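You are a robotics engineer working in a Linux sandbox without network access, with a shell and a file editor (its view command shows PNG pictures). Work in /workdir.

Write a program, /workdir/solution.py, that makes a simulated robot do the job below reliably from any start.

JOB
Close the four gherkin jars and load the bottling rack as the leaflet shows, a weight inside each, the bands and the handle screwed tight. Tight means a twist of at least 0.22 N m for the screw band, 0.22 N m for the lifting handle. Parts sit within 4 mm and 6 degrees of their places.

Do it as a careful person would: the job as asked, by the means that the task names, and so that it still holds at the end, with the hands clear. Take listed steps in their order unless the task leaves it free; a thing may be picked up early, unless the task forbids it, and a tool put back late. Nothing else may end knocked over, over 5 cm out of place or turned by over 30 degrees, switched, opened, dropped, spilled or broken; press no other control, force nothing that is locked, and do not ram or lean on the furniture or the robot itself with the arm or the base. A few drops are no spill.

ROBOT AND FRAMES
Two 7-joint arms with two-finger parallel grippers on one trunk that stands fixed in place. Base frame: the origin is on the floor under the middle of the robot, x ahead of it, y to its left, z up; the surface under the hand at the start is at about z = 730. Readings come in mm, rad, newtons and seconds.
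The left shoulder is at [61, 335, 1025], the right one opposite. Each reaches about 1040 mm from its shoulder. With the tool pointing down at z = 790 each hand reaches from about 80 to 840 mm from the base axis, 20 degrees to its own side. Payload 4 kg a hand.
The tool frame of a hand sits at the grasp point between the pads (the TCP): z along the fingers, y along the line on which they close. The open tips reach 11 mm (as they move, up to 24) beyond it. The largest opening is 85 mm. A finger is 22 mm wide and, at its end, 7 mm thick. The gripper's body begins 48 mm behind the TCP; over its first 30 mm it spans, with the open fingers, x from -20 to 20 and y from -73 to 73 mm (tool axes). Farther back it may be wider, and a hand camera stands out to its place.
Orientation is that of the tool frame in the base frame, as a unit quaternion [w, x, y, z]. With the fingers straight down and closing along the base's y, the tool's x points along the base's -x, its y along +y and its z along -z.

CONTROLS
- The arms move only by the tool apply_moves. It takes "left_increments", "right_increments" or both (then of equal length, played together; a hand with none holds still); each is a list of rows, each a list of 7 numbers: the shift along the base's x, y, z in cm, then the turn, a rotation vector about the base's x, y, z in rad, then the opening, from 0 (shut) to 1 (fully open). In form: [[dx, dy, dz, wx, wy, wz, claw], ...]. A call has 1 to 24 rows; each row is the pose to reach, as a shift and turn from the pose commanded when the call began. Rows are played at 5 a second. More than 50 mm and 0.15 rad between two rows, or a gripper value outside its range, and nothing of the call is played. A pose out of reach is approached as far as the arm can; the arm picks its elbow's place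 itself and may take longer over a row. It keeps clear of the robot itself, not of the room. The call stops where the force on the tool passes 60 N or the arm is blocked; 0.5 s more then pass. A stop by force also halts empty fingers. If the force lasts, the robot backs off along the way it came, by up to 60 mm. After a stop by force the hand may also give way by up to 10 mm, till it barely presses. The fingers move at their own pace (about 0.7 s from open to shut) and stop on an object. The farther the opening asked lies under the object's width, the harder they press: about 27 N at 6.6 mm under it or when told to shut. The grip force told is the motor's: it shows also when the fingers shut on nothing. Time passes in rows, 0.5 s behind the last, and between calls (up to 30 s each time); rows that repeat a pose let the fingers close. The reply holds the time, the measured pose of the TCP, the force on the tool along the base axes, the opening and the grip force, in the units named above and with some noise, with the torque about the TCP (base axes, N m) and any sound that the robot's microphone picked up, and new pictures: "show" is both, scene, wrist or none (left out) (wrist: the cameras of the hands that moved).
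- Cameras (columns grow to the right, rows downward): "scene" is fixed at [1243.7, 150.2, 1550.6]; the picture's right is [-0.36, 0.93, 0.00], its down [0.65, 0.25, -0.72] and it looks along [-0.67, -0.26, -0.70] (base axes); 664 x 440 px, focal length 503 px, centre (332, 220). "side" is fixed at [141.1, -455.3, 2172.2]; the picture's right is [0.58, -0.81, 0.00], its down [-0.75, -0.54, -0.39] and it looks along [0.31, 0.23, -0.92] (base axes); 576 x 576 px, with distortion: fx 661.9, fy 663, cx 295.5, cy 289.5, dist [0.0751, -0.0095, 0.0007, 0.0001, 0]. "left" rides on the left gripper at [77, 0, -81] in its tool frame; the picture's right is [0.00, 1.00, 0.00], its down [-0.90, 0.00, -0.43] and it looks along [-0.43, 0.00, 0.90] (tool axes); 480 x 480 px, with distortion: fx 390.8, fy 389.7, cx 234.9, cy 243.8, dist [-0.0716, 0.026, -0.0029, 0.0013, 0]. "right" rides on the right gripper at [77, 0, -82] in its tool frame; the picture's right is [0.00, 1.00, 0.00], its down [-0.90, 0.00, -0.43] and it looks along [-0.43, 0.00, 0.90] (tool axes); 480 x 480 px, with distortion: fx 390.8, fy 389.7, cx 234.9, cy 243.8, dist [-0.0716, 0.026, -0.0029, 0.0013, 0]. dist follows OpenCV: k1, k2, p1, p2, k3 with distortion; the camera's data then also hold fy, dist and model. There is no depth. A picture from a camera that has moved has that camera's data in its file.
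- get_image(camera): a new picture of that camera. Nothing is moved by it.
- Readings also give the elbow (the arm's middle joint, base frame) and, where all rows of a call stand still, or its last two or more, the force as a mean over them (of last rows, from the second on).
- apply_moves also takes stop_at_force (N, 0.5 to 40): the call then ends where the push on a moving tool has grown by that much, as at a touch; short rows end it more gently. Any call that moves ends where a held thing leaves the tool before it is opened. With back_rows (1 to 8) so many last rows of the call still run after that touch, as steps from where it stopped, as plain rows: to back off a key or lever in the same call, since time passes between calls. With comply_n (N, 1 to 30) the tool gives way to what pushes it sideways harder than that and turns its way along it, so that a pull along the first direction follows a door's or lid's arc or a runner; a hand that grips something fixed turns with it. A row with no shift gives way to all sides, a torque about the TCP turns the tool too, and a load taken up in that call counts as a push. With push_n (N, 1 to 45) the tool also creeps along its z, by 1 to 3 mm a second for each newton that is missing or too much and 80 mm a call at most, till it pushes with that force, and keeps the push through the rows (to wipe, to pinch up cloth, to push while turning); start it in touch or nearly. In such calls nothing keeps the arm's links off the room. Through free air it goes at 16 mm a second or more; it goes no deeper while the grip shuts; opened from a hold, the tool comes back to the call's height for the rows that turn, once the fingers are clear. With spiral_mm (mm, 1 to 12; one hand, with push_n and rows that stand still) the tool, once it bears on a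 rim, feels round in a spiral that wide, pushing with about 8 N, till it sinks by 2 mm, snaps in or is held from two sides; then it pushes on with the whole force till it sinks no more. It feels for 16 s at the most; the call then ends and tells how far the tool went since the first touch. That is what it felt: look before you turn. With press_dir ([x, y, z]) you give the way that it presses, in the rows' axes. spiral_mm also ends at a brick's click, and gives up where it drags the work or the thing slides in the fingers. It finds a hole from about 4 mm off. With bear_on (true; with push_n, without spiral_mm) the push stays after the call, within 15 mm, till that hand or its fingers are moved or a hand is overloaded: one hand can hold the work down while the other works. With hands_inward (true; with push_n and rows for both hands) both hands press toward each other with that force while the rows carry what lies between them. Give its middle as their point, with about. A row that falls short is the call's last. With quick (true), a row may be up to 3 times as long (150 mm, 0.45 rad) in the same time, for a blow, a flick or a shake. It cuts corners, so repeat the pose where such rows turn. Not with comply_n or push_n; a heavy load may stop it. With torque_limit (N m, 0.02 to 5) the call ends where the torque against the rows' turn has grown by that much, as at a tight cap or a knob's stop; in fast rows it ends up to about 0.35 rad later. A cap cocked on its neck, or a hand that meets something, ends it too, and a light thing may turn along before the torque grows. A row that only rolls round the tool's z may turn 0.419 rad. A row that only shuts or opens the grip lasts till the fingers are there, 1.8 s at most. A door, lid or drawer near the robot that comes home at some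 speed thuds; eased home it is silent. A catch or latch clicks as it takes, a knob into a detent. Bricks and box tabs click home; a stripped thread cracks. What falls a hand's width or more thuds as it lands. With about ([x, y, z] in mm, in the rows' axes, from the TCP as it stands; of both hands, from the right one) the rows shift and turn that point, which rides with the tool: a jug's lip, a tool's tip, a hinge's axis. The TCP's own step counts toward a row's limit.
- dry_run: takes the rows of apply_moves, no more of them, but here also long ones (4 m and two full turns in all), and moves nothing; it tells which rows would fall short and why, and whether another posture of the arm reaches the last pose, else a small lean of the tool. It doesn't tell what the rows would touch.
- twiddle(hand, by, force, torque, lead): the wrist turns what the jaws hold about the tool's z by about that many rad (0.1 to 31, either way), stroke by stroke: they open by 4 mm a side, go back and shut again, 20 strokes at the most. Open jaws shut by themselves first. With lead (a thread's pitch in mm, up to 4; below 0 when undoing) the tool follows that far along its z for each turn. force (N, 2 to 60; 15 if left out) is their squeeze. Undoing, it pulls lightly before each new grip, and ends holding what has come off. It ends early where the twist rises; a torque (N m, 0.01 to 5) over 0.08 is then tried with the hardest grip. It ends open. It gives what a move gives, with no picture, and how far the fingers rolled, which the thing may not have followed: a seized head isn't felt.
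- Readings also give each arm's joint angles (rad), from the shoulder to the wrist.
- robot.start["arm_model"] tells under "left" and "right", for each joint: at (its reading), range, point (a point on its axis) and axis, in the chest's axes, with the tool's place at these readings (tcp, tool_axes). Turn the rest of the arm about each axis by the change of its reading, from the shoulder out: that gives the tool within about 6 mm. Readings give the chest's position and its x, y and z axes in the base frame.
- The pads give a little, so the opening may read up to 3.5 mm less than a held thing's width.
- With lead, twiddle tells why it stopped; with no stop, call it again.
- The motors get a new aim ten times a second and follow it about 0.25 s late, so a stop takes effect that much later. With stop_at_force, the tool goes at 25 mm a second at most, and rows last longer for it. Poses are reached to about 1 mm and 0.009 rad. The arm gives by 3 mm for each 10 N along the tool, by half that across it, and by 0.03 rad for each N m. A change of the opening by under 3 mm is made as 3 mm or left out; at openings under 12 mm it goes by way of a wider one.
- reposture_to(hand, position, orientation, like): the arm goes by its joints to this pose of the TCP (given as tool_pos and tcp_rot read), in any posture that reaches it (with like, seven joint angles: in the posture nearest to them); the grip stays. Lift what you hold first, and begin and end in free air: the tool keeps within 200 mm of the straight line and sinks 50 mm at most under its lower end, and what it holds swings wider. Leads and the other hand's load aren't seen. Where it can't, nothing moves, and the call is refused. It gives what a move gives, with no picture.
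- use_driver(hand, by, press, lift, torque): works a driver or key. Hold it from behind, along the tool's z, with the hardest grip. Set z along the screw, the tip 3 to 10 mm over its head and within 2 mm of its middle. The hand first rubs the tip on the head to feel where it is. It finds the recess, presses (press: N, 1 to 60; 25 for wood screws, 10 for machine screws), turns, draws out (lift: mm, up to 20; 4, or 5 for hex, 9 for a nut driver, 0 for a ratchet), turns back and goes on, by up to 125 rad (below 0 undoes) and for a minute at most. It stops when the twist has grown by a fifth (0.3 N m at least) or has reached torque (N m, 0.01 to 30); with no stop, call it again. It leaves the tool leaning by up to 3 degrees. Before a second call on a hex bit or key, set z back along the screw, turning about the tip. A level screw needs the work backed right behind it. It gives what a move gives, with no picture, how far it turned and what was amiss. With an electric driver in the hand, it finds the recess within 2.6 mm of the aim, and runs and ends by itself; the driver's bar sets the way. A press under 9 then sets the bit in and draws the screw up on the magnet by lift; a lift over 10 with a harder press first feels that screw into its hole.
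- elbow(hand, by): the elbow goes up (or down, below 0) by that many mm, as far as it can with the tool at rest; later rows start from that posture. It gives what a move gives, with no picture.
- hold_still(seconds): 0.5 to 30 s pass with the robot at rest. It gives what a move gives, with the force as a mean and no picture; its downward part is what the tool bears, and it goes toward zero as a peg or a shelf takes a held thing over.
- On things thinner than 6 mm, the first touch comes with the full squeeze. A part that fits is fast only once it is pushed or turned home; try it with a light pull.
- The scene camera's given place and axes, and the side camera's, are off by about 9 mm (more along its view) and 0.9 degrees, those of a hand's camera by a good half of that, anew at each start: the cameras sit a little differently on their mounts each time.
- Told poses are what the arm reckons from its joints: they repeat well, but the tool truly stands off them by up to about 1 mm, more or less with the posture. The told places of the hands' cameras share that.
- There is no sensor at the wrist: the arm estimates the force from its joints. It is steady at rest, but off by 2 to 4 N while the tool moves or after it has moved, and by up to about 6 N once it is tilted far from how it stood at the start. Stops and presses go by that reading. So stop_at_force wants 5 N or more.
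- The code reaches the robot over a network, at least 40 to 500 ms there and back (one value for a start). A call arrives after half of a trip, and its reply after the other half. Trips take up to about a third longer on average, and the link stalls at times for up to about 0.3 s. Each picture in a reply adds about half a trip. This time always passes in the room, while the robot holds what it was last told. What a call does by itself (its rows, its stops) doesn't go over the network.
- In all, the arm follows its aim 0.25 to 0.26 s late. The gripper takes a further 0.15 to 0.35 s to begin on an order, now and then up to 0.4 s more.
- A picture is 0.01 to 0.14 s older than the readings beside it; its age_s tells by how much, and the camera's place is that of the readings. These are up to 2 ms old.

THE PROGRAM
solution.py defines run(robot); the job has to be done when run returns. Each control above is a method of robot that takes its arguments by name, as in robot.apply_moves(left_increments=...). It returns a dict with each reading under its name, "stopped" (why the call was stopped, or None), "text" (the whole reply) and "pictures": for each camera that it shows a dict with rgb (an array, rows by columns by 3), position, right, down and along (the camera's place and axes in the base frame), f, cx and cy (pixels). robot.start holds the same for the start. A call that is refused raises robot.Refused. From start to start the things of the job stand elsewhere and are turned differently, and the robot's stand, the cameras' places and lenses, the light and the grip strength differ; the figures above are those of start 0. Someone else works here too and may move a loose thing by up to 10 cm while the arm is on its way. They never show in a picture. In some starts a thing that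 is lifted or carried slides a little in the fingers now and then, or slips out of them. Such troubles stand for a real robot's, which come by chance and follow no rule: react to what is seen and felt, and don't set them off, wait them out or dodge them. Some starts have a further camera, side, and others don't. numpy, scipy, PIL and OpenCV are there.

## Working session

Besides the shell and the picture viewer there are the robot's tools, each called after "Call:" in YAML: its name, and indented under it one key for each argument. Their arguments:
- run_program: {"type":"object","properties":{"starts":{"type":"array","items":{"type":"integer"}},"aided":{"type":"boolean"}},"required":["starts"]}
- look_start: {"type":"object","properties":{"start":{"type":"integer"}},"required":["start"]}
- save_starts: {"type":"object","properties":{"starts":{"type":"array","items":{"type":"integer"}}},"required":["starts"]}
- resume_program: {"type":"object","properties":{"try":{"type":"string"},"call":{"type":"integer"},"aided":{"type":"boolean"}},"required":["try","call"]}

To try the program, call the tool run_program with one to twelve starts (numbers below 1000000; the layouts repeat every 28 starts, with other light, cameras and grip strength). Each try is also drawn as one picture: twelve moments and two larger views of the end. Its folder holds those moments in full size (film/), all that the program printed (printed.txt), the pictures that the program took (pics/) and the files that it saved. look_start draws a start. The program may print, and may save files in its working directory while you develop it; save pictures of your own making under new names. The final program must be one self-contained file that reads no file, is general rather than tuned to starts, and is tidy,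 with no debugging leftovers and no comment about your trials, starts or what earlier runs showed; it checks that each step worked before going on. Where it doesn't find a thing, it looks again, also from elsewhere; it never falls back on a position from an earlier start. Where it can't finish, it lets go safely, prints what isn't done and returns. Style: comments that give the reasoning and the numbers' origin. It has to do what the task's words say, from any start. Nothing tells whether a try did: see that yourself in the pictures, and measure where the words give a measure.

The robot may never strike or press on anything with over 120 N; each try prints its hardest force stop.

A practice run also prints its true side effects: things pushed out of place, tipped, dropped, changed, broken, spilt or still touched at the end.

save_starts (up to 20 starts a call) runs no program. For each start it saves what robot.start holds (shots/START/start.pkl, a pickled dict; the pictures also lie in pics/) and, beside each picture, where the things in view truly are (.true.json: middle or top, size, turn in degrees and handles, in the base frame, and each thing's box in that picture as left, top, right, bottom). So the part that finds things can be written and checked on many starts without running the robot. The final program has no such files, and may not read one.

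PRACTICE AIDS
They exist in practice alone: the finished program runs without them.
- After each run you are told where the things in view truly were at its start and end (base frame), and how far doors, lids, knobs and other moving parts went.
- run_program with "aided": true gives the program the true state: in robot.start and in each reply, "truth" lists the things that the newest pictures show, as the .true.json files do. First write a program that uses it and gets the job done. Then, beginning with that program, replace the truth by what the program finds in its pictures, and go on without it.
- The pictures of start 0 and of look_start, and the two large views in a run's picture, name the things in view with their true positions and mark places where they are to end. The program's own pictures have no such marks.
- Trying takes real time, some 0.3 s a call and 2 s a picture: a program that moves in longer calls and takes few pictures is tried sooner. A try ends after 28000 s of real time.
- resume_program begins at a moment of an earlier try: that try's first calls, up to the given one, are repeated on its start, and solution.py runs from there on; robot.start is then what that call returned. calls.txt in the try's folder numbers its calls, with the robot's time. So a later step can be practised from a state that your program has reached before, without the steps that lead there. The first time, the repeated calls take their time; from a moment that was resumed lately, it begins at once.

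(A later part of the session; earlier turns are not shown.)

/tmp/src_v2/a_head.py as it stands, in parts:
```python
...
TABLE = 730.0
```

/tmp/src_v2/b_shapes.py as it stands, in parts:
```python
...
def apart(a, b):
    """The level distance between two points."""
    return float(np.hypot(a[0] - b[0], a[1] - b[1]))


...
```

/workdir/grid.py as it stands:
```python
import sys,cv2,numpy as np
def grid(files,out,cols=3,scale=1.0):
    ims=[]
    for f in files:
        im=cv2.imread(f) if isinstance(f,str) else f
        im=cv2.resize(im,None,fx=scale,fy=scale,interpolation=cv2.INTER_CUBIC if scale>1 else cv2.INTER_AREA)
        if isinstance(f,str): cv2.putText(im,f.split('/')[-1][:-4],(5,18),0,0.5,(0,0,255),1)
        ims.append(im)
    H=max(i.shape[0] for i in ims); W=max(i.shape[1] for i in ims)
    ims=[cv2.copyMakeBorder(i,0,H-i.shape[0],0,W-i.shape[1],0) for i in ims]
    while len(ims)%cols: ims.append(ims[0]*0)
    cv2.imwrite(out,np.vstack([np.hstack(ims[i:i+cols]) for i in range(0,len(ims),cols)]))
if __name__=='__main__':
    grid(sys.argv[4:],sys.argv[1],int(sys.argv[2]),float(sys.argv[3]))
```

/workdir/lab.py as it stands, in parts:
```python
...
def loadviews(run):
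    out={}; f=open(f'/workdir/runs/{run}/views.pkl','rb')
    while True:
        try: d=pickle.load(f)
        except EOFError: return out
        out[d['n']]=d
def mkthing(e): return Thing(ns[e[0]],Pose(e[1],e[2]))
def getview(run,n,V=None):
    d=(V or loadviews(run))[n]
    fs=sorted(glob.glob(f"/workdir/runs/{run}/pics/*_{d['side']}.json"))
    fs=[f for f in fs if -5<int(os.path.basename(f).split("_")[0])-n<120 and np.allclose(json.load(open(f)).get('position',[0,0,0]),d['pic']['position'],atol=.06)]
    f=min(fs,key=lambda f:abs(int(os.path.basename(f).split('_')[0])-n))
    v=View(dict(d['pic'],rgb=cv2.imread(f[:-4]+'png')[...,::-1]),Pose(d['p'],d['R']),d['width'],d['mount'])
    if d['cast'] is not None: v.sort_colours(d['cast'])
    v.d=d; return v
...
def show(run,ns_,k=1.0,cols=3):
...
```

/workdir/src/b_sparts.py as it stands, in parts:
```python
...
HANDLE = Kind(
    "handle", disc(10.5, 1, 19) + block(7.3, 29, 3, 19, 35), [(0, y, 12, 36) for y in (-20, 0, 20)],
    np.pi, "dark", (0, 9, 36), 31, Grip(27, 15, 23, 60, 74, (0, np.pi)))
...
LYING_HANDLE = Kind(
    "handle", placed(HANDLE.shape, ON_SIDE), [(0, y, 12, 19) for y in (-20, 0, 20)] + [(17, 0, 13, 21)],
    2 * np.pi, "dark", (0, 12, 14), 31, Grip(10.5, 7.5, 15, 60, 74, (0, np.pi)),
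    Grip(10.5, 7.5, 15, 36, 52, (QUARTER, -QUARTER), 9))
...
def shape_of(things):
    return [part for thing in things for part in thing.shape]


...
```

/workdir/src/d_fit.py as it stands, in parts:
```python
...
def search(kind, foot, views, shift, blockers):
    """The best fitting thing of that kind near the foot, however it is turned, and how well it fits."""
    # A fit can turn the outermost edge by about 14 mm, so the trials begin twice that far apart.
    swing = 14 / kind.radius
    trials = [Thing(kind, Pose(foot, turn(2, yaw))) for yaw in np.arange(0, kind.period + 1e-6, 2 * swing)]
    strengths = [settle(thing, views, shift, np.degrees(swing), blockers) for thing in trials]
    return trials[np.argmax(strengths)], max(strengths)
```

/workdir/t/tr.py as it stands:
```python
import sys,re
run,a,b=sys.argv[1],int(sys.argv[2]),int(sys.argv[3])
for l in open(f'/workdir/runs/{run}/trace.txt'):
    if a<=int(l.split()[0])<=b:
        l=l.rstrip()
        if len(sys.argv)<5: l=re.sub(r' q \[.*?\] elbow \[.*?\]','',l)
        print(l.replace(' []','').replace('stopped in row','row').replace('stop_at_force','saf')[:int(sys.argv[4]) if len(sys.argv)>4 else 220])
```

```bash
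cd /workdir; grep -vE "^[0-9]+ [0-9]+ (find|elbow)" runs/020_start108/notes.txt | awk '$1>=262 && $1<=320' | cut -c1-220; python3 t/tr.py 020_start108 280 303 230
```

```text
263 704 load ring 0.65 [ 0.1 -0.7  0. ] -0.0 slid 0.65 [ 0.1 -0.6 -0.1]
263 704 rack 0.57 [ 0.31 -0.57] -0.25
264 708 insert ring (0, 0) try 0 proud 0.2
266 711 rack 0.57 [0.12 0.12] -0.0
266 711 placed ring 0.63 [ 0.43 -0.12] in rack [-0.1  0.1] free 0.64 [ 0.4 -0.2  0.7]
266 711 light 0.24
267 714 look handle right 0.42 [427.9 -16.4] [ 5.9 -2.1] -0.6 lean 12 merit 7.6
273 726 down handle 0.46 [1.2 2.4] -0.2
275 734 look handle right 0.47 [412.4  11. ] [-8.8  8.5] -1.5 lean 0 merit 5.4
278 743 load handle 0.45 [-4.6 -1.2  0. ] 0.0 slid 0.6 [  6.1  -0.  -15.6]
278 743 rack 0.59 [-0.1   0.21] -0.03
279 745 insert handle (0, 0) try 0 proud -4.8
280 750 stroke 2.4 of 25.13 False -0.01 59.8 901.6
283 758 HITCH the handle has come off its thread
300 808 scene [('rack', 588, -9)] cpu 40
301 822 rack 0.57 [0.73 1.98] 0.25
301 822 inspect handle 0.49
301 822 HITCH the handle isn't seen in its place
318 869 scene [('rack', 588, -9)] cpu 51
319 884 rack 0.56 [0.57 1.61] 0.5
319 884 inspect handle 0.48
319 884 HITCH the handle isn't seen in its place
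280 749.7 right 19 aim [590.12, -1.25, 902.38, -4.15, -0.01] err [0.4, 0.1, -0.8] rot 0.1 w 59.8 F [-0.9, -0.1, 2.2] T -0.01 q [0.559, 0.867, 0.019, 0.977, -0.019, 1.295, -1.55] elbow [334.9, -165.0, 1297.1] {'torque_limit': 0.45}
281 751.1 right 2 aim [590.12, -1.25, 902.38, -4.15, -0.01] err [0.5, 0.1, -0.4] rot 0.2 w 76.2 F [-1.2, -0.1, 2.9] T -0.02 q [0.559, 0.867, 0.017, 0.979, -0.019, 1.295, -1.548] elbow [334.9, -165.0, 1297.1]  
282 756.2 right 23 aim [590.12, -1.25, 902.38, -1.01, 0.0] err [-0.0, 0.0, -0.4] rot 0.4 w 76.2 F [-2.2, 1.5, 0.1] T -0.05 q [0.295, 0.956, -0.674, 0.967, 0.548, 1.368, 1.283] elbow [388.9, -237.2, 1271.0]  
283 758.2 right 2 aim [590.12, -1.25, 902.38, -1.01, 0.0] err [-0.1, 0.0, -0.4] rot 0.5 w 0.0 F [-2.1, 1.5, 0.1] T -0.06 q [0.295, 0.956, -0.674, 0.965, 0.548, 1.368, 1.283] elbow [388.9, -237.2, 1271.0]  
284 759.6 right 2 aim [590.12, -1.25, 902.38, -1.01, 0.0] err [-0.1, 0.0, -0.4] rot 0.5 w 8.2 F [-2.1, 1.5, 0.1] T -0.06 q [0.295, 0.956, -0.674, 0.965, 0.548, 1.368, 1.283] elbow [388.9, -237.2, 1271.0]  
285 760.7 right 3 aim [590.0, -1.2, 950.0, -1.01, 0.0] err [0.0, 0.2, 0.0] rot 0.5 w 8.2 F [-2.7, -0.2, 0.3] T 0.11 q [0.319, 0.93, -0.675, 0.848, 0.524, 1.504, 1.319] elbow [380.0, -230.9, 1278.9]  
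286 766.8 right 22 aim [510.0, -450.0, 970.0, -3.39, 0.0] err [0.0, -0.7, 0.1] rot 0.5 w 85.3 F [-1.0, 1.5, -0.3] T 0.06 q [-0.36, 0.445, -0.133, 1.541, 0.054, 1.162, -0.03] elbow [226.9, -399.0, 1404.9]  
287 768.6 left 6 aim [500.0, 335.0, 1050.0, 3.44, 0.0] err [0.2, -0.3, 0.2] rot 0.2 w 85.3 F [0.2, -1.7, 0.6] T -0.03 q [0.204, 0.323, 0.307, 1.466, -0.096, 1.368, -0.195] elbow [193.0, 307.8, 1422.9]  
288 772.6 left 17 aim [440.0, 145.0, 1060.0, 1.38, 0.3] err [-0.2, 0.0, 0.1] rot 0.4 w 85.3 F [-0.1, -1.2, 0.7] T 0.01 q [0.14, 0.255, -0.126, 1.562, -0.272, 1.316, 1.573] elbow [164.9, 321.1, 1432.0]  
289 776.6 left 17 aim [700.0, 145.0, 1070.0, 3.45, 0.6] err [-0.1, 0.1, -0.5] rot 0.4 w 85.3 F [-2.2, -2.0, -0.7] T 0.07 q [0.775, 0.586, 0.572, 1.215, 0.068, 0.932, -0.702] elbow [233.1, 170.0, 1373.0]  
290 779.0 left 9 aim [690.0, 435.0, 1070.0, 3.9, 0.6] err [-0.2, 0.4, 0.0] rot 0.1 w 85.3 F [-0.9, -3.0, -1.0] T 0.19 q [0.44, 0.541, 0.707, 1.332, 0.012, 0.883, -0.658] elbow [262.1, 242.9, 1383.0]  
291 781.7 left 10 aim [580.0, 465.0, 1090.0, 4.99, 0.6] err [-0.4, -0.2, 0.6] rot 0.2 w 85.3 F [0.7, -3.0, 1.6] T -0.08 q [0.471, 0.77, 1.014, 0.991, -0.037, 1.616, -1.482] elbow [328.1, 203.2, 1323.0]  
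292 783.5 left 6 aim [450.0, 435.0, 1070.0, 5.39, 0.44] err [0.2, -0.3, 0.3] rot 0.4 w 85.3 F [1.1, -1.3, 1.5] T 0.06 q [0.658, 0.578, 1.162, 1.395, -0.096, 1.597, -1.785] elbow [251.1, 193.8, 1373.9]  
293 787.4 left 15 aim [510.0, 450.0, 970.0, 3.39, 0.0] err [-0.1, 0.0, -0.6] rot 0.3 w 85.3 F [-1.3, -1.8, -0.4] T 0.04 q [0.084, 0.464, 0.522, 1.562, -0.244, 1.185, 0.237] elbow [250.9, 320.0, 1400.1]  
294 789.2 right 6 aim [500.0, -335.0, 1050.0, -3.44, 0.0] err [0.3, 0.0, 0.1] rot 0.3 w 85.3 F [-1.4, 1.4, 1.3] T -0.12 q [-0.136, 0.328, -0.168, 1.454, 0.047, 1.363, -0.328] elbow [191.9, -354.0, 1424.0]  
295 793.2 right 17 aim [440.0, -145.0, 1060.0, -1.38, 0.3] err [0.4, -0.2, -0.2] rot 0.4 w 85.3 F [-1.8, 1.0, -2.1] T -0.09 q [-0.251, 0.323, -0.663, 1.546, -0.103, 1.288, 1.414] elbow [184.0, -369.0, 1425.0]  
296 797.2 right 17 aim [700.0, -145.0, 1070.0, -3.45, 0.6] err [0.3, 0.1, 0.5] rot 0.6 w 85.3 F [1.6, 1.4, 2.5] T -0.17 q [0.625, 0.553, 0.297, 1.215, 0.272, 0.939, -0.82] elbow [243.8, -204.1, 1382.1]  
297 799.6 right 9 aim [690.0, -435.0, 1070.0, -3.9, 0.6] err [-0.2, -0.3, -0.1] rot 0.7 w 85.3 F [0.2, 1.4, 3.3] T -0.11 q [0.283, 0.496, 0.431, 1.333, 0.213, 0.883, -0.792] elbow [255.8, -278.8, 1394.0]  
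298 802.3 right 10 aim [580.0, -465.0, 1090.0, -4.99, 0.6] err [0.3, 0.0, 0.4] rot 0.6 w 85.3 F [-0.7, 2.6, 2.2] T -0.05 q [0.386, 0.698, 0.742, 1.002, 0.15, 1.602, -1.606] elbow [315.9, -232.9, 1344.1]  
299 804.1 right 6 aim [450.0, -435.0, 1070.0, -5.39, 0.44] err [-0.1, 0.0, 0.1] rot 0.5 w 85.3 F [0.5, 1.6, 4.0] T 0.12 q [0.515, 0.475, 0.834, 1.393, 0.07, 1.587, -1.962] elbow [235.0, -240.1, 1397.0]  
300 807.7 right 15 aim [510.0, -450.0, 970.0, -3.39, 0.0] err [0.6, -0.1, -0.9] rot 0.5 w 85.3 F [0.7, 1.6, 0.6] T -0.01 q [-0.054, 0.445, 0.318, 1.555, -0.154, 1.168, 0.159] elbow [242.2, -346.1, 1403.8]  
301 821.6 right 21 aim [588.16, -9.33, 933.0, -2.59, 0.0] err [-0.7, -0.1, 0.3] rot 0.2 w 74.1 F [-1.0, 1.7, 0.8] T 0.0 q [0.576, 0.826, 0.072, 0.962, -0.051, 1.354, 0.037] elbow [322.1, -166.0, 1310.1]  
302 823.3 right 2 aim [588.16, -9.33, 933.0, -2.59, 0.0] err [-0.7, -0.2, 0.4] rot 0.2 w 81.9 F [-1.0, 1.7, 0.9] T 0.0 q [0.576, 0.824, 0.072, 0.962, -0.051, 1.354, 0.037] elbow [322.1, -166.0, 1310.1]  
303 824.1 right 1 aim [587.5, -9.5, 950.0, -2.59, 0.0] err [0.2, 0.1, -0.1] rot 0.1 w 81.9 F [-1.0, 1.4, 0.3] T -0.05 q [0.574, 0.817, 0.072, 0.925, -0.049, 1.4, 0.035] elbow [320.1, -168.0, 1312.9]  
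```

```bash
cd /workdir; ls runs/020_start108 runs/020_start108/film; cat runs/020_start108/printed.txt | head -20
```

```text
runs/020_start108:
calls.txt
film
film.png
notes.txt
pics
printed.txt
scene1.pkl
scene2.pkl
scene3.pkl
scene4.pkl
scene5.pkl
scene6.pkl
scene7.pkl
scene8.pkl
solution.py
trace.txt
views.pkl

runs/020_start108/film:
00_0s.png
01_38s.png
02_105s.png
03_151s.png
04_216s.png
05_308s.png
06_487s.png
07_672s.png
08_830s.png
09_981s.png
10_1210s.png
11_1404s.png
Setback: the handle has come off its thread
Setback: the handle isn't seen in its place
Setback: the handle isn't seen in its place
Setback: the fingers didn't get hold of the handle
Setback: no handle is found
Setback: no handle is found
Setback: no handle is found
Setback: no handle is found
Not done: 1 x handle
```

```bash
cd /workdir; python3 t/tr.py 020_start108 266 280 150; python3 -c "
from lab import *
show('020_start108',[267,273,275,278,301,338],1.0,3)"
```

```text
266 711.2 right 5 aim [588.9, -8.7, 919.06, -3.72, 0.0] err [-0.5, -0.5, 0.1] rot 0.1 w 39.4 F [-0.6, 1.0, 1.6] T 0.1 q [0.552, 0.84, 0.017, 0.981, -0
267 714.3 right 11 aim [420.74, -14.26, 831.89, -3.19, 0.21] err [-0.0, 0.4, -0.1] rot 0.4 w 74.8 F [1.8, 3.1, 0.2] T -0.01 q [0.82, 0.586, 0.009, 1.8
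268 717.9 right 6 aim [426.65, -16.31, 762.89, -3.2, 0.21] err [0.5, 0.3, 0.0] rot 0.4 w 74.8 F [-0.7, 1.8, 2.6] T 0.15 q [0.857, 0.731, 0.072, 1.885,
269 719.8 right 2 aim [426.65, -16.31, 762.89, -3.2, 0.21] err [0.0, -0.6, 0.3] rot 0.3 w 59.8 F [-0.7, 1.7, 1.7] T -0.02 q [0.855, 0.73, 0.072, 1.888
270 721.5 right 6 aim [418.7, 0.14, 778.2, -3.71, 0.21] err [0.3, 0.2, 0.3] rot 0.5 w 59.8 F [2.1, -1.0, 0.3] T -0.08 q [1.007, 0.757, 0.204, 1.744, 0
271 723.1 right 3 aim [418.7, 0.14, 761.2, -3.71, 0.21] err [0.7, 0.2, 2.0] rot 0.5 w 59.8 F [0.9, -0.7, 2.3] T 0.0 q [1.007, 0.787, 0.204, 1.749, 0.1
272 724.5 right 2 aim [418.7, 0.14, 763.15, -3.71, 0.21] err [0.7, 0.2, 0.0] rot 0.5 w 74.1 F [1.0, -0.4, 1.7] T 0.0 q [1.007, 0.787, 0.204, 1.749, 0.
273 726.2 right 6 aim [419.4, 0.3, 826.05, -3.71, 0.21] err [-0.4, -0.5, 0.4] rot 0.3 w 74.1 F [0.9, 2.5, 1.0] T -0.14 q [1.014, 0.663, 0.213, 1.731, 
274 731.6 right 24 aim [420.82, 1.97, 850.6, -1.13, 0.04] err [0.1, 0.2, -0.3] rot 0.2 w 74.1 F [0.4, 1.7, 0.8] T 0.03 q [0.309, 0.745, -0.674, 1.628,
275 733.8 right 8 aim [421.22, 2.44, 830.02, -0.57, 0.0] err [0.6, 0.4, -0.4] rot 0.3 w 74.1 F [-0.9, 1.6, 1.2] T 0.27 q [0.281, 0.831, -0.785, 1.627,
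276 737.7 right 6 aim [412.4, 10.98, 761.02, -0.59, 0.0] err [-0.3, 0.1, -0.0] rot 0.5 w 74.1 F [-1.7, 1.8, 3.1] T 0.02 q [0.36, 0.927, -0.686, 1.679,
277 739.5 right 2 aim [412.4, 10.98, 761.02, -0.59, 0.0] err [-0.3, 0.2, 0.3] rot 0.5 w 59.8 F [-1.7, 1.7, 3.0] T 0.03 q [0.36, 0.925, -0.686, 1.679, 
278 742.9 right 14 aim [589.0, -7.43, 917.3, -1.75, -0.01] err [-0.5, 0.2, 0.6] rot 0.5 w 59.8 F [-0.8, 1.5, 0.8] T -0.02 q [0.354, 0.899, -0.499, 0.9
279 745.4 right 7 aim [590.12, -1.25, 902.95, -1.75, -0.01] err [0.4, -0.2, -0.9] rot 0.2 w 59.8 F [0.2, 1.4, -0.4] T 0.0 q [0.361, 0.927, -0.492, 0.9
280 749.7 right 19 aim [590.12, -1.25, 902.38, -4.15, -0.01] err [0.4, 0.1, -0.8] rot 0.1 w 59.8 F [-0.9, -0.1, 2.2] T -0.01 q [0.559, 0.867, 0.019, 0
```

View /tmp/g.png

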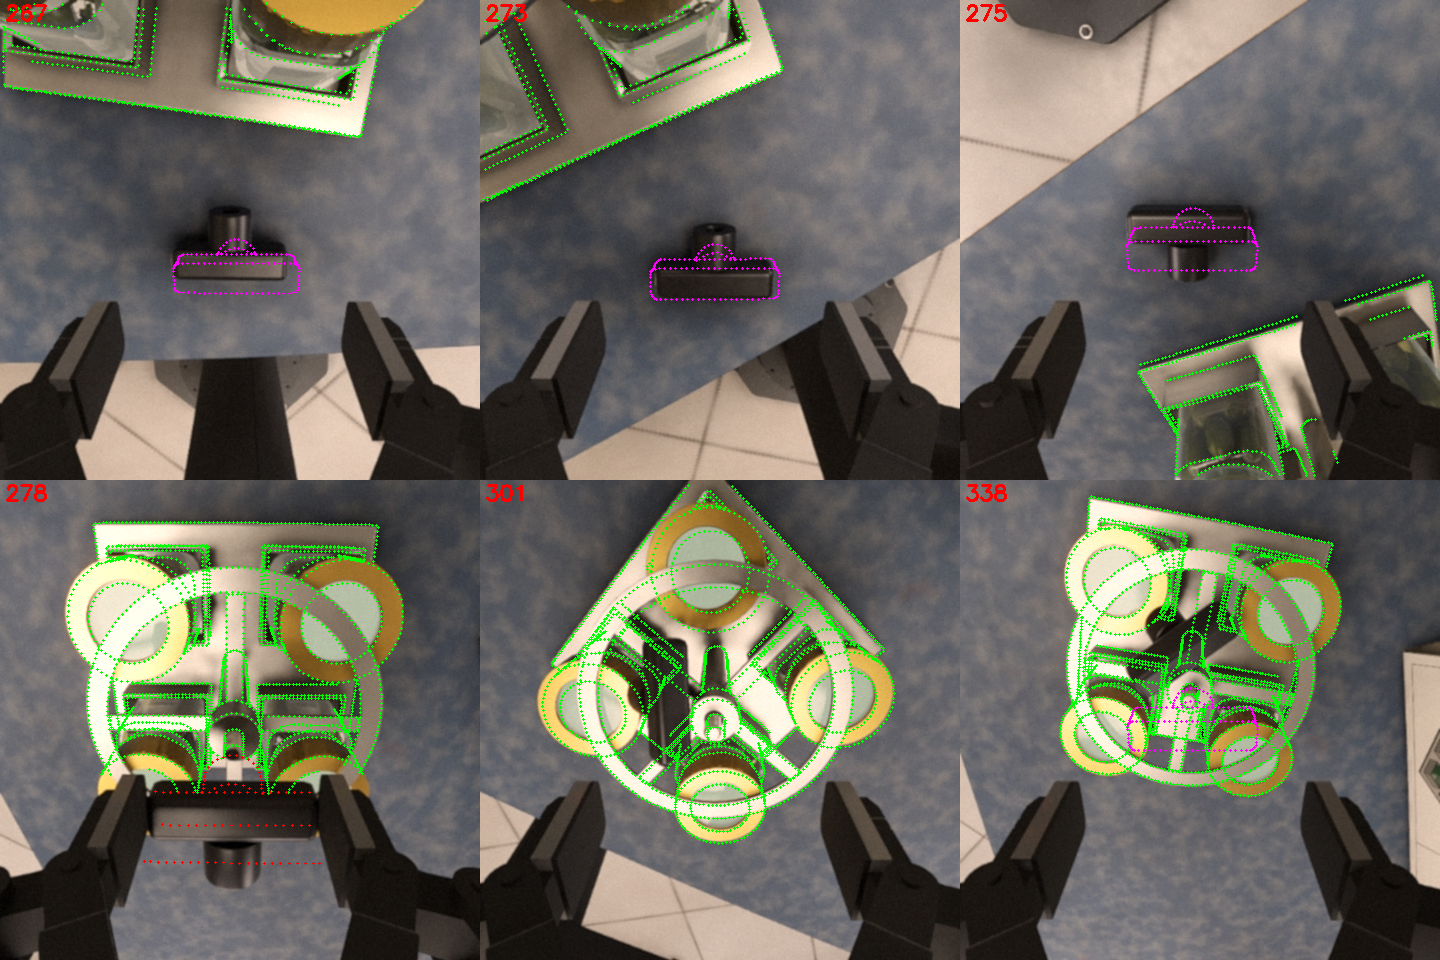

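```bash
cd /workdir; for d in runs/017_* runs/018_* runs/020_*; do echo $d $(grep -m1 "find handle" $d/notes.txt | cut -c1-90) "|" $(grep -E "(look|down) handle" $d/notes.txt | awk '{printf "%s:%s:%s ", $1, $3, ($3=="look"?$6:$5)}'); done; cat > t/ev_handle.py <<'EOF'
from lab import *
import re
for run in sys.argv[1:]:
    V=loadviews(run)
    for l in open(f'runs/{run}/notes.txt'):
        w=l.split()
        if w[2] in('look','down') and w[3]=='handle':
            n=int(w[0]); v=getview(run,n,V); st=v.d['state']
            e=[e for e in st['loose'] if 'HANDLE' in e[0]]
            if not e: continue
            t=mkthing(e[0]); nb=shape_of(o for o in map(mkthing,st['assembly']) if apart(o.pose.p,t.pose.p)<160)
            t0=time.time()
            r=[search(k,np.r_[t.pose.p[:2],TABLE],[v],20,nb) for k in (LYING_HANDLE,HANDLE)]
            print(run,n,w[2],e[0][0],'was',w[5] if w[2]=='look' else w[4],'lying %.2f standing %.2f'%(r[0][1],r[1][1]),[(x.pose.p-t.pose.p)[:2].round().tolist() for x,_ in r],'%.1fs'%(time.time()-t0))
EOF
PYTHONPATH=$PYTHONPATH:/workdir python3 t/ev_handle.py 020_start108 020_start25 020_start100 020_start101 020_start105 018_start17 018_start2 018_start42 018_start35
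```

```text
runs/017_start17 23 79 find handle [0.6, 0.38, 0.22, 0.22, 0.14, 0.13, 0.11] | 39:look:0.63
runs/017_start2 23 78 find handle [0.58, 0.37, 0.08, 0.06, 0.06, 0.0] | 394:look:0.64 400:down:0.65 401:look:0.63 407:down:0.71 408:look:0.61
runs/017_start25 23 82 find handle [0.62, 0.53, 0.24, 0.18, 0.16, 0.16, 0.15, 0.15, 0.14, 0.13] |
runs/017_start29 24 74 find handle [0.58, 0.3, 0.16, 0.16, 0.15, 0.13, 0.12, 0.12, 0.09] | 32:look:0.64 38:down:0.66 311:look:0.64 317:down:0.71 318:look:0.61
runs/017_start35 24 74 find handle [0.54, 0.37, 0.18, 0.18, 0.18, 0.09, 0.0, 0.0, 0.0] |
runs/017_start42 24 74 find handle [0.61, 0.48, 0.18, 0.16, 0.14, 0.14, 0.13, 0.13, 0.13, 0.12] |
runs/018_start17 23 79 find handle [0.6, 0.38, 0.24, 0.23, 0.14, 0.13, 0.09] | 39:look:0.63 45:down:0.62 412:look:0.68 419:down:0.75 420:look:0.68
runs/018_start2 23 78 find handle [0.57, 0.37, 0.08, 0.07, 0.07, 0.0] | 356:look:0.63 362:down:0.62 363:look:0.63 369:down:0.72 370:look:0.6 397:look:0.73
runs/018_start25 23 82 find handle [0.62, 0.52, 0.23, 0.2, 0.16, 0.16, 0.15, 0.14, 0.13, 0.12] |
runs/018_start35 24 74 find handle [0.5, 0.38, 0.19, 0.16, 0.16, 0.09, 0.0, 0.0] |
runs/018_start42 24 74 find handle [0.61, 0.48, 0.18, 0.17, 0.14, 0.14, 0.13, 0.12, 0.12, 0.09] | 314:look:0.6 320:down:0.66 321:look:0.57
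runs/020_start100 24 82 find handle [0.57, 0.35, 0.21, 0.2, 0.19, 0.17, 0.17, 0.15, 0.14, 0.13] | 303:look:0.58 309:down:0.58 311:look:0.64 317:down:0.72 318:look:0.62
runs/020_start101 23 74 find handle [0.6, 0.43, 0.2, 0.16, 0.1] | 39:look:0.64 45:down:0.63 317:look:0.61 323:down:0.59 324:look:0.65 330:down:0.68 332:look:0.62
runs/020_start102 |
runs/020_start103 24 72 find handle [0.58, 0.37, 0.18, 0.16, 0.12, 0.12, 0.12, 0.0] |
runs/020_start104 24 85 find handle [0.62, 0.37, 0.24, 0.19, 0.17, 0.16, 0.16, 0.15, 0.14, 0.12] |
runs/020_start105 24 76 find handle [0.59, 0.43, 0.16, 0.16, 0.16, 0.14, 0.12, 0.11, 0.1, 0.1] | 32:look:0.58 38:down:0.56 309:look:0.63 315:down:0.61 316:look:0.64 322:down:0.68 323:look:0.69
runs/020_start106 24 73 find handle [0.59, 0.37, 0.21, 0.14, 0.13, 0.11, 0.1, 0.0] |
runs/020_start108 24 72 find handle [0.59, 0.54, 0.24, 0.23, 0.16, 0.14, 0.13, 0.11, 0.0, 0.0] | 267:look:0.42 273:down:0.46 275:look:0.47 338:look:0.48
runs/020_start25 23 82 find handle [0.62, 0.51, 0.25, 0.19, 0.17, 0.16, 0.14, 0.14, 0.14, 0.13] | 303:look:0.65 309:down:0.64 310:look:0.66 317:down:0.72 318:look:0.67
runs/020_start35 |
020_start108 267 look HANDLE was 0.42 lying 0.56 standing 0.45 [[1.0, 3.0], [6.0, 0.0]] 0.2s
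020_start108 273 down HANDLE was 0.46 lying 0.56 standing 0.46 [[-5.0, 3.0], [1.0, 2.0]] 0.2s
020_start108 275 look HANDLE was 0.47 lying 0.61 standing 0.47 [[-6.0, 1.0], [-13.0, 2.0]] 0.2s
020_start108 338 look HANDLE was 0.48 lying 0.54 standing 0.56 [[-14.0, -15.0], [-23.0, -16.0]] 0.2s
020_start25 303 look LYING_HANDLE was 0.65 lying 0.63 standing 0.57 [[2.0, 0.0], [3.0, 0.0]] 0.3s
020_start25 309 down LYING_HANDLE was 0.64 lying 0.65 standing 0.59 [[1.0, 2.0], [2.0, 2.0]] 0.2s
020_start25 310 look LYING_HANDLE was 0.66 lying 0.67 standing 0.56 [[-1.0, -1.0], [2.0, -1.0]] 0.3s
020_start25 317 down HANDLE was 0.72 lying 0.46 standing 0.72 [[-19.0, -19.0], [4.0, 1.0]] 0.3s
020_start25 318 look HANDLE was 0.67 lying 0.54 standing 0.67 [[-8.0, -2.0], [-0.0, 0.0]] 0.3s
020_start100 303 look LYING_HANDLE was 0.58 lying 0.58 standing 0.42 [[1.0, -2.0], [-18.0, -21.0]] 0.3s
020_start100 309 down LYING_HANDLE was 0.58 lying 0.58 standing 0.40 [[-0.0, 1.0], [2.0, 10.0]] 0.2s
020_start100 311 look LYING_HANDLE was 0.64 lying 0.65 standing 0.51 [[-1.0, 1.0], [-4.0, 2.0]] 0.2s
020_start100 317 down HANDLE was 0.72 lying 0.46 standing 0.72 [[-12.0, 21.0], [2.0, -4.0]] 0.3s
020_start100 318 look HANDLE was 0.62 lying 0.47 standing 0.63 [[-7.0, 5.0], [-1.0, 1.0]] 0.3s
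020_start101 39 look LYING_HANDLE was 0.64 lying 0.64 standing 0.47 [[-1.0, -1.0], [7.0, -4.0]] 0.2s
020_start101 45 down LYING_HANDLE was 0.63 lying 0.63 standing 0.42 [[-0.0, 2.0], [8.0, -4.0]] 0.2s
020_start101 317 look LYING_HANDLE was 0.61 lying 0.62 standing 0.47 [[-1.0, 0.0], [7.0, -3.0]] 0.2s
020_start101 323 down LYING_HANDLE was 0.59 lying 0.59 standing 0.44 [[1.0, -1.0], [2.0, -9.0]] 0.3s
020_start101 324 look LYING_HANDLE was 0.65 lying 0.67 standing 0.54 [[0.0, 0.0], [3.0, 4.0]] 0.2s
020_start101 330 down HANDLE was 0.68 lying 0.45 standing 0.69 [[-2.0, 18.0], [1.0, -4.0]] 0.3s
020_start101 332 look HANDLE was 0.62 lying 0.46 standing 0.62 [[2.0, -6.0], [-1.0, 2.0]] 0.2s
020_start105 32 look LYING_HANDLE was 0.58 lying 0.58 standing 0.38 [[1.0, 0.0], [-0.0, -4.0]] 0.3s
020_start105 38 down LYING_HANDLE was 0.56 lying 0.56 standing 0.40 [[1.0, -0.0], [1.0, -4.0]] 0.2s
020_start105 309 look LYING_HANDLE was 0.63 lying 0.64 standing 0.52 [[-2.0, 0.0], [0.0, 0.0]] 0.3s
020_start105 315 down LYING_HANDLE was 0.61 lying 0.61 standing 0.47 [[1.0, 0.0], [-3.0, -2.0]] 0.2s
020_start105 316 look LYING_HANDLE was 0.64 lying 0.64 standing 0.56 [[-0.0, -1.0], [3.0, -3.0]] 0.2s
020_start105 322 down HANDLE was 0.68 lying 0.43 standing 0.68 [[-9.0, -5.0], [5.0, 0.0]] 0.2s
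020_start105 323 look HANDLE was 0.69 lying 0.56 standing 0.69 [[-9.0, -1.0], [0.0, 0.0]] 0.2s
018_start17 39 look LYING_HANDLE was 0.63 lying 0.63 standing 0.45 [[-1.0, 0.0], [8.0, -3.0]] 0.2s
018_start17 45 down LYING_HANDLE was 0.62 lying 0.62 standing 0.42 [[1.0, -0.0], [-3.0, -1.0]] 0.2s
018_start17 412 look LYING_HANDLE was 0.68 lying 0.67 standing 0.54 [[-2.0, 1.0], [-4.0, 6.0]] 0.2s
018_start17 419 down HANDLE was 0.75 lying 0.52 standing 0.75 [[-24.0, -4.0], [3.0, 1.0]] 0.3s
018_start17 420 look HANDLE was 0.68 lying 0.56 standing 0.68 [[-7.0, -3.0], [-0.0, 0.0]] 0.4s
018_start2 356 look LYING_HANDLE was 0.63 lying 0.63 standing 0.52 [[-1.0, -0.0], [14.0, -4.0]] 0.4s
018_start2 362 down LYING_HANDLE was 0.62 lying 0.58 standing 0.54 [[-1.0, -3.0], [2.0, 7.0]] 0.4s
018_start2 363 look LYING_HANDLE was 0.63 lying 0.63 standing 0.53 [[-1.0, -1.0], [-2.0, 3.0]] 0.3s
018_start2 369 down HANDLE was 0.72 lying 0.45 standing 0.72 [[-13.0, 23.0], [-0.0, -3.0]] 0.2s
018_start2 370 look HANDLE was 0.6 lying 0.46 standing 0.62 [[-0.0, 8.0], [-1.0, -0.0]] 0.2s
018_start2 397 look HANDLE was 0.73 lying 0.50 standing 0.60 [[-0.0, -4.0], [-14.0, 13.0]] 0.2s
018_start42 314 look LYING_HANDLE was 0.6 lying 0.61 standing 0.48 [[-0.0, 0.0], [-4.0, 1.0]] 0.2s
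018_start42 320 down HANDLE was 0.66 lying 0.42 standing 0.65 [[-0.0, 24.0], [-0.0, -2.0]] 0.2s
018_start42 321 look HANDLE was 0.57 lying 0.40 standing 0.57 [[-5.0, 7.0], [-0.0, 0.0]] 0.2s
```

```bash
cd /workdir; for s in 103 104 106; do echo == $s; grep -E "tight|stroke|insert band|load band" runs/020_start$s/notes.txt | head -34 | cut -c1-130; done
```

```text
== 103
207 634 load band 0.76 [ 0.6 -1.  -0. ] 0.0 slid 0.77 [ 0.4 -0.9  0.2]
208 637 insert band (-47, -47) try 0 proud 0.7
209 641 stroke 2.04 of 8.98 False 0.0 53.1 840.9
213 652 stroke 4.24 of 8.98 False -0.05 54.3 836.0
217 663 stroke 6.44 of 8.98 False -0.01 54.9 834.6
221 674 stroke 8.64 of 8.98 False 0.08 54.9 833.8
225 684 stroke 9.77 of 8.98 True -0.12 54.9 833.2
234 691 not tight [ 0.   -0.06 -0.04  0.06  0.34  0.3   0.26  0.29  0.26  0.14]
235 693 stroke 10.62 of 8.98 False 0.35 54.3 833.7
239 701 stroke 10.63 of 8.98 True -0.02 54.9 832.5
248 708 tight [0.   0.07 0.05 0.02 0.   0.29 0.37 0.35 0.43 0.49] 6
255 726 load band 0.7 [-0.1  0.1  0. ] -0.0 slid 0.73 [-0.8  0.1  0.7]
256 729 insert band (-47, 47) try 0 proud 0.9
257 732 stroke 1.05 of 8.98 False 0.1 54.9 843.0
261 742 stroke 3.25 of 8.98 False -0.01 54.9 842.0
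265 753 stroke 5.45 of 8.98 False 0.07 53.7 840.5
269 764 stroke 7.65 of 8.98 False 0.05 53.7 838.9
273 776 stroke 9.85 of 8.98 False 0.4 53.1 838.4
277 784 stroke 9.96 of 8.98 True 0.02 54.3 837.8
286 790 not tight [ 0.   -0.11 -0.06 -0.06  0.29  0.23  0.29  0.38  0.49  0.32]
287 794 stroke 11.82 of 8.98 False 0.08 53.1 837.7
291 802 stroke 11.98 of 8.98 True -0.03 54.9 836.9
300 809 not tight [ 0.   -0.06  0.04  0.03 -0.08  0.24  0.34  0.32  0.36  0.14]
301 814 stroke 13.8 of 8.98 False 0.09 53.1 836.9
305 825 stroke 15.5 of 8.98 True 0.11 54.0 835.3
314 832 not tight [ 0.   -0.15  0.26  0.43  0.34  0.53  0.35  0.33  0.24  0.29]
314 832 HITCH the band doesn't get tight
336 912 load band 0.72 [-0.1 -0.5  0. ] 0.0 slid 0.72 [-0.3 -0.3  0.3]
337 914 insert band (-47, 47) try 0 proud 17.0
338 916 load band 0.7 [-0.1  0.1  0. ] 0.0 slid 0.72 [-0.5  0.2  0.7]
339 918 insert band (-47, 47) try 1 proud 16.2
340 919 load band 0.55 [ 2.2 -0.   0. ] 0.0 slid 0.72 [0.4 0.1 1.9]
341 922 insert band (-47, 47) try 2 proud 17.6
368 1004 load band 0.67 [-0.1 -0.5  0. ] -0.0 slid 0.72 [-1.  -0.2  1. ]
== 104
136 462 load band 0.75 [ 0.9  0.7 -0. ] -0.0 slid 0.76 [0.3 0.8 0.7]
137 466 insert band (-47, 47) try 0 proud 0.8
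138 468 stroke 0.65 of 8.98 False -0.12 54.9 842.7
142 480 stroke 2.85 of 8.98 False 0.05 54.0 841.1
146 493 stroke 5.05 of 8.98 False -0.08 53.5 839.9
150 506 stroke 7.25 of 8.98 False -0.12 54.3 838.7
154 519 stroke 9.45 of 8.98 False -0.05 54.9 837.9
158 529 stroke 9.72 of 8.98 True 0.1 54.9 837.6
167 539 not tight [0.   0.22 0.04 0.07 0.05 0.16 0.2  0.23 0.28 0.38]
168 544 stroke 11.42 of 8.98 False 0.32 53.2 837.5
172 554 stroke 11.53 of 8.98 True 0.11 54.0 836.3
175 557 tight [0.   0.18 0.18 0.77] 9
183 583 load band 0.75 [-0.2  0.5  0. ] -0.0 slid 0.77 [-1.   0.6  1.1]
184 587 insert band (-47, -47) try 0 proud 0.8
185 591 stroke 2.04 of 8.98 False 0.17 53.5 842.5
189 604 stroke 4.24 of 8.98 False 0.06 54.3 841.4
193 616 stroke 6.44 of 8.98 False 0.21 54.9 839.6
197 629 stroke 8.64 of 8.98 False 0.1 54.9 838.7
201 640 stroke 9.74 of 8.98 True 0.17 54.9 837.8
207 647 tight [ 0.   -0.01 -0.05 -0.01  0.36  0.46  0.43] 37
215 677 load band 0.8 [-0.9 -0.7  0. ] 0.0 slid 0.8 [-0.9 -0.6 -0.1]
216 681 insert band (47, -47) try 0 proud 0.9
217 682 stroke 0.14 of 8.98 False 0.16 53.2 843.5
221 695 stroke 2.34 of 8.98 False 0.08 54.3 842.5
225 708 stroke 4.54 of 8.98 False -0.01 54.9 841.1
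229 721 stroke 6.74 of 8.98 False 0.04 54.9 839.7
233 734 stroke 8.94 of 8.98 False 0.13 54.3 838.7
237 745 stroke 9.73 of 8.98 True 0.09 54.0 837.9
242 751 tight [ 0.   -0.01  0.05 -0.04  0.32  0.84] -33
257 790 load band 0.77 [-0.3 -0.   0. ] -0.0 slid 0.78 [-0.2 -0.1 -0.1]
258 794 insert band (47, 47) try 0 proud 1.3
259 798 stroke 1.64 of 8.98 False 0.2 53.5 842.8
263 811 stroke 3.84 of 8.98 False 0.19 54.3 841.4
267 823 stroke 6.04 of 8.98 False 0.09 54.9 840.6
== 106
178 520 load band 0.73 [-0.2 -0.5  0. ] 0.0 slid 0.75 [-0.4 -0.5  0.3]
179 524 insert band (-47, -47) try 0 proud 0.9
180 526 stroke 0.83 of 8.98 False 0.04 53.9 842.8
184 537 stroke 3.03 of 8.98 False 0.02 54.8 841.2
188 548 stroke 5.23 of 8.98 False -0.05 54.8 839.9
192 559 stroke 7.43 of 8.98 False -0.18 54.8 839.1
196 570 stroke 9.63 of 8.98 False -0.05 53.6 838.0
200 578 stroke 9.77 of 8.98 True -0.18 54.5 837.5
209 586 not tight [ 0.   -0.05 -0.02  0.04  0.38  0.51  0.25  0.21  0.34  0.33]
210 590 stroke 11.61 of 8.98 False -0.23 53.1 837.2
214 598 stroke 11.84 of 8.98 True -0.2 54.8 836.5
221 603 tight [0.   0.02 0.02 0.03 0.37 0.37 0.45 0.58] -4
228 623 load band 0.74 [ 0.1 -0.8  0. ] 0.0 slid 0.75 [ 0.1 -1.   0.1]
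229 626 insert band (47, -47) try 0 proud 1.1
230 630 stroke 2.05 of 8.98 False 0.17 53.1 841.8
234 641 stroke 4.25 of 8.98 False -0.02 54.5 840.8
238 652 stroke 6.45 of 8.98 False -0.05 54.8 839.4
242 663 stroke 8.65 of 8.98 False -0.11 54.8 838.2
246 674 stroke 10.12 of 8.98 True -0.17 54.5 838.3
255 681 not tight [ 0.   -0.14 -0.04 -0.12 -0.1   0.16  0.36  0.38  0.38  0.32]
256 683 stroke 10.62 of 8.98 False 0.37 54.8 838.4
260 691 stroke 10.66 of 8.98 True -0.05 54.8 838.0
269 698 not tight [ 0.   -0.1  -0.22 -0.04  0.29  0.31  0.23  0.18  0.16  0.11]
270 704 stroke 12.6 of 8.98 False 0.37 54.8 838.0
274 712 stroke 12.63 of 8.98 True 0.09 54.8 837.5
283 719 not tight [ 0.   -0.02 -0.16 -0.14 -0.16 -0.03  0.1   0.04  0.16  0.22]
284 722 stroke 14.57 of 8.98 False 0.25 54.8 836.9
288 730 stroke 14.61 of 8.98 True -0.1 54.8 836.3
297 738 not tight [ 0.   -0.11 -0.15 -0.15 -0.19 -0.12  0.21  0.04  0.06  0.07]
298 742 stroke 16.55 of 8.98 False 0.38 54.8 836.2
298 742 HITCH the band doesn't get tight
320 819 load band 0.72 [-1.1 -0.   0. ] -0.0 slid 0.73 [-1.5  0.   0.5]
321 822 insert band (47, -47) try 0 proud 16.3
322 823 load band 0.7 [ 0.7 -0.3  0. ] -0.0 slid 0.74 [-0.1 -0.2  1.3]
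```

```bash
cd /workdir; for d in runs/015_* runs/016_* runs/017_* runs/018_* runs/019_*; do echo == $d; grep -E "tight" $d/notes.txt | head -8 | cut -c1-130; done; grep -h "insert" runs/020_*/notes.txt runs/018_*/notes.txt | awk '{print $4, $NF}' | sort | awk '{a[$1]=a[$1]" "$2} END{for(k in a) print k, a[k]}'
```

```text
== runs/015_start0
170 496 tight [ 0.   -0.23  0.02  0.08  0.5   0.46] 6
201 569 tight [ 0.   -0.11  0.    0.04  0.31  0.45  0.47] -13
234 652 tight [ 0.   -0.14  0.33  0.59  0.63] -44
262 724 tight [0.   0.15 0.14 0.7 ] -41
332 937 tight [0.   0.24 0.6  0.58] -22
== runs/015_start1
== runs/015_start14
232 720 tight [0.   0.04 0.12 0.05 0.55 0.9 ] -35
266 804 not tight [ 0.   -0.04  0.06 -0.02  0.04  0.38  0.32  0.24  0.12  0.06]
272 810 tight [ 0.    0.02 -0.02 -0.04  0.44  0.74] -9
306 899 tight [ 0.   -0.19 -0.1  -0.01  0.43  0.56] -4
344 1002 tight [ 0.   -0.1  -0.08 -0.04  0.52  0.92] 38
407 1221 HITCH the handle doesn't get tight
== runs/016_start1
== runs/017_start17
== runs/017_start2
237 741 tight [0.   0.04 0.02 0.03 0.06 0.63] -37
271 821 not tight [ 0.   -0.    0.06  0.1   0.22  0.24  0.24  0.2   0.1  -0.  ]
281 836 tight [0.   0.04 0.06 0.1  0.1  0.55 0.76] 1
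310 910 tight [ 0.   -0.03  0.    0.59  0.76] -15
383 1125 tight [ 0.   -0.08 -0.08 -0.08  0.36  0.44  0.49] 44
449 1333 tight [0.   0.34 0.35 0.44 0.5 ] -15
== runs/017_start25
== runs/017_start29
209 598 tight [ 0.   -0.11 -0.09  0.38  0.88] -36
238 674 tight [ 0.    0.04 -0.03  0.53  0.87] -4
270 754 tight [0.   0.01 0.08 0.7 ] 5
300 833 tight [0.   0.02 0.   0.46 1.01] 39
356 1010 tight [0.   0.62] -18
== runs/017_start35
== runs/017_start42
== runs/018_start17
285 944 tight [0.   0.12 0.18 0.82] 10
324 1040 not tight [ 0.   -0.11  0.01  0.02  0.47  0.37  0.41  0.32  0.17  0.49]
330 1046 tight [0.   0.04 0.04 0.14 0.3  0.94] -20
364 1133 not tight [ 0.   -0.03 -0.06  0.16  0.28  0.27  0.16  0.18  0.35  0.59]
369 1139 tight [ 0.    0.01 -0.03  0.4   0.84] 23
399 1218 tight [ 0.    0.02 -0.05  0.15  0.25  0.8 ] 5
465 1438 tight [0.   0.1  0.13 0.45 0.49] 12
== runs/018_start2
245 778 tight [0.   0.09 0.12 0.15 0.67] 10
275 855 tight [ 0.   -0.03  0.    0.06  0.44  0.73] 40
303 930 tight [0.   0.07 0.35 0.93] -16
345 1042 tight [0.   0.01 0.05 0.05 0.52 0.8 ] 45
== runs/018_start25
== runs/018_start35
== runs/018_start42
200 562 tight [0.   0.12 0.24 0.29 1.01] 8
232 639 tight [0.   0.15 0.16 0.15 0.18 0.5  0.57] 42
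265 719 tight [ 0.    0.   -0.04  0.01  0.68] -39
302 812 tight [0.   0.11 0.09 0.52 1.04] 8
361 996 tight [0.   0.31 0.42 0.48] -19
== runs/019_start2
jar  -0.0 -0.0 -0.0 -0.0 -0.0 -0.0 -0.0 -0.0 -0.1 -0.1 -0.1 -0.1 -0.1 -0.1 -0.1 -0.1 -0.1 -0.2 -0.2 -0.2 -0.3 -0.3 -0.3 -0.4 -0.8 0.0 0.0 0.0 0.0 0.1 0.1 0.1 0.1 0.1 0.2 0.2 0.2 0.2 0.2 0.3 0.3 0.3 0.5 0.8 1.6 5.0
weight  -0.0 -0.0 -0.0 -0.1 -0.1 -0.1 -0.1 -0.2 -0.2 -0.2 -0.3 -0.3 -0.3 -0.3 -0.3 -0.4 -0.4 -0.4 -0.4 -0.4 -0.5 -0.5 -0.5 -0.6 -0.6 -0.6 -0.7 -0.7 -0.7 -0.8 -0.8 -0.9 -0.9 -0.9 -1.0 -1.4 0.1 0.1 0.1 0.1 0.3 0.3 0.4 0.4
lid  0.1 0.1 0.2 0.2 0.2 0.2 0.2 0.3 0.3 0.3 0.4 0.4 0.4 0.4 0.4 0.5 0.5 0.5 0.7 0.7 0.7 0.7 0.8 0.8 0.8 0.8 0.8 0.9 0.9 1.0 1.0 1.1 1.1 1.1 1.1 1.2 1.2 1.2 1.4 1.5 1.7 1.7 1.7 1.9
ring  0.2 0.2 0.2 0.4 0.4 0.4 0.5 0.7
band  0.5 0.6 0.7 0.7 0.7 0.7 0.7 0.7 0.8 0.8 0.8 0.8 0.8 0.9 0.9 0.9 0.9 0.9 0.9 1.0 1.0 1.0 1.0 1.0 1.0 1.0 1.0 1.0 1.1 1.1 1.1 1.1 1.1 1.1 1.1 1.1 1.1 1.2 1.3 1.3 16.0 16.2 16.2 16.2 16.3 16.3 16.3 16.3 16.3 16.3 16.3 16.4 16.4 16.4 16.4 16.4 16.5 16.5 16.5 16.5 16.5 16.5 16.5 16.5 16.5 16.6 16.6 16.6 16.6 16.6 16.6 16.6 16.6 16.6 16.6 16.6 16.6 16.6 16.6 16.6 16.7 16.7 16.7 16.7 16.7 16.7 16.7 16.7 16.7 16.7 16.7 16.7 16.7 16.7 16.7 16.7 16.7 16.7 16.8 16.8 16.8 16.8 16.8 16.8 16.8 16.8 16.8 16.9 16.9 16.9 16.9 16.9 16.9 16.9 17.0 17.0 17.0 17.0 17.0 17.0 17.0 17.0 17.0 17.0 17.1 17.1 17.1 17.1 17.1 17.1 17.1 17.2 17.2 17.2 17.2 17.2 17.3 17.3 17.3 17.3 17.3 17.3 17.4 17.4 17.4 17.4 17.4 17.4 17.4 17.4 17.4 17.4 17.5 17.5 17.5 17.6 17.6 17.6 17.6 17.6 17.6 17.7 17.7 17.7 17.8 17.8 7.5
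handle  -0.5 -0.6 -0.7 -0.7 -0.7 -0.8 -4.8 0.3 0.5grep: runs/016_start1/notes.txt: No such file or directory
grep: runs/019_start2/notes.txt: No such file or directory
```

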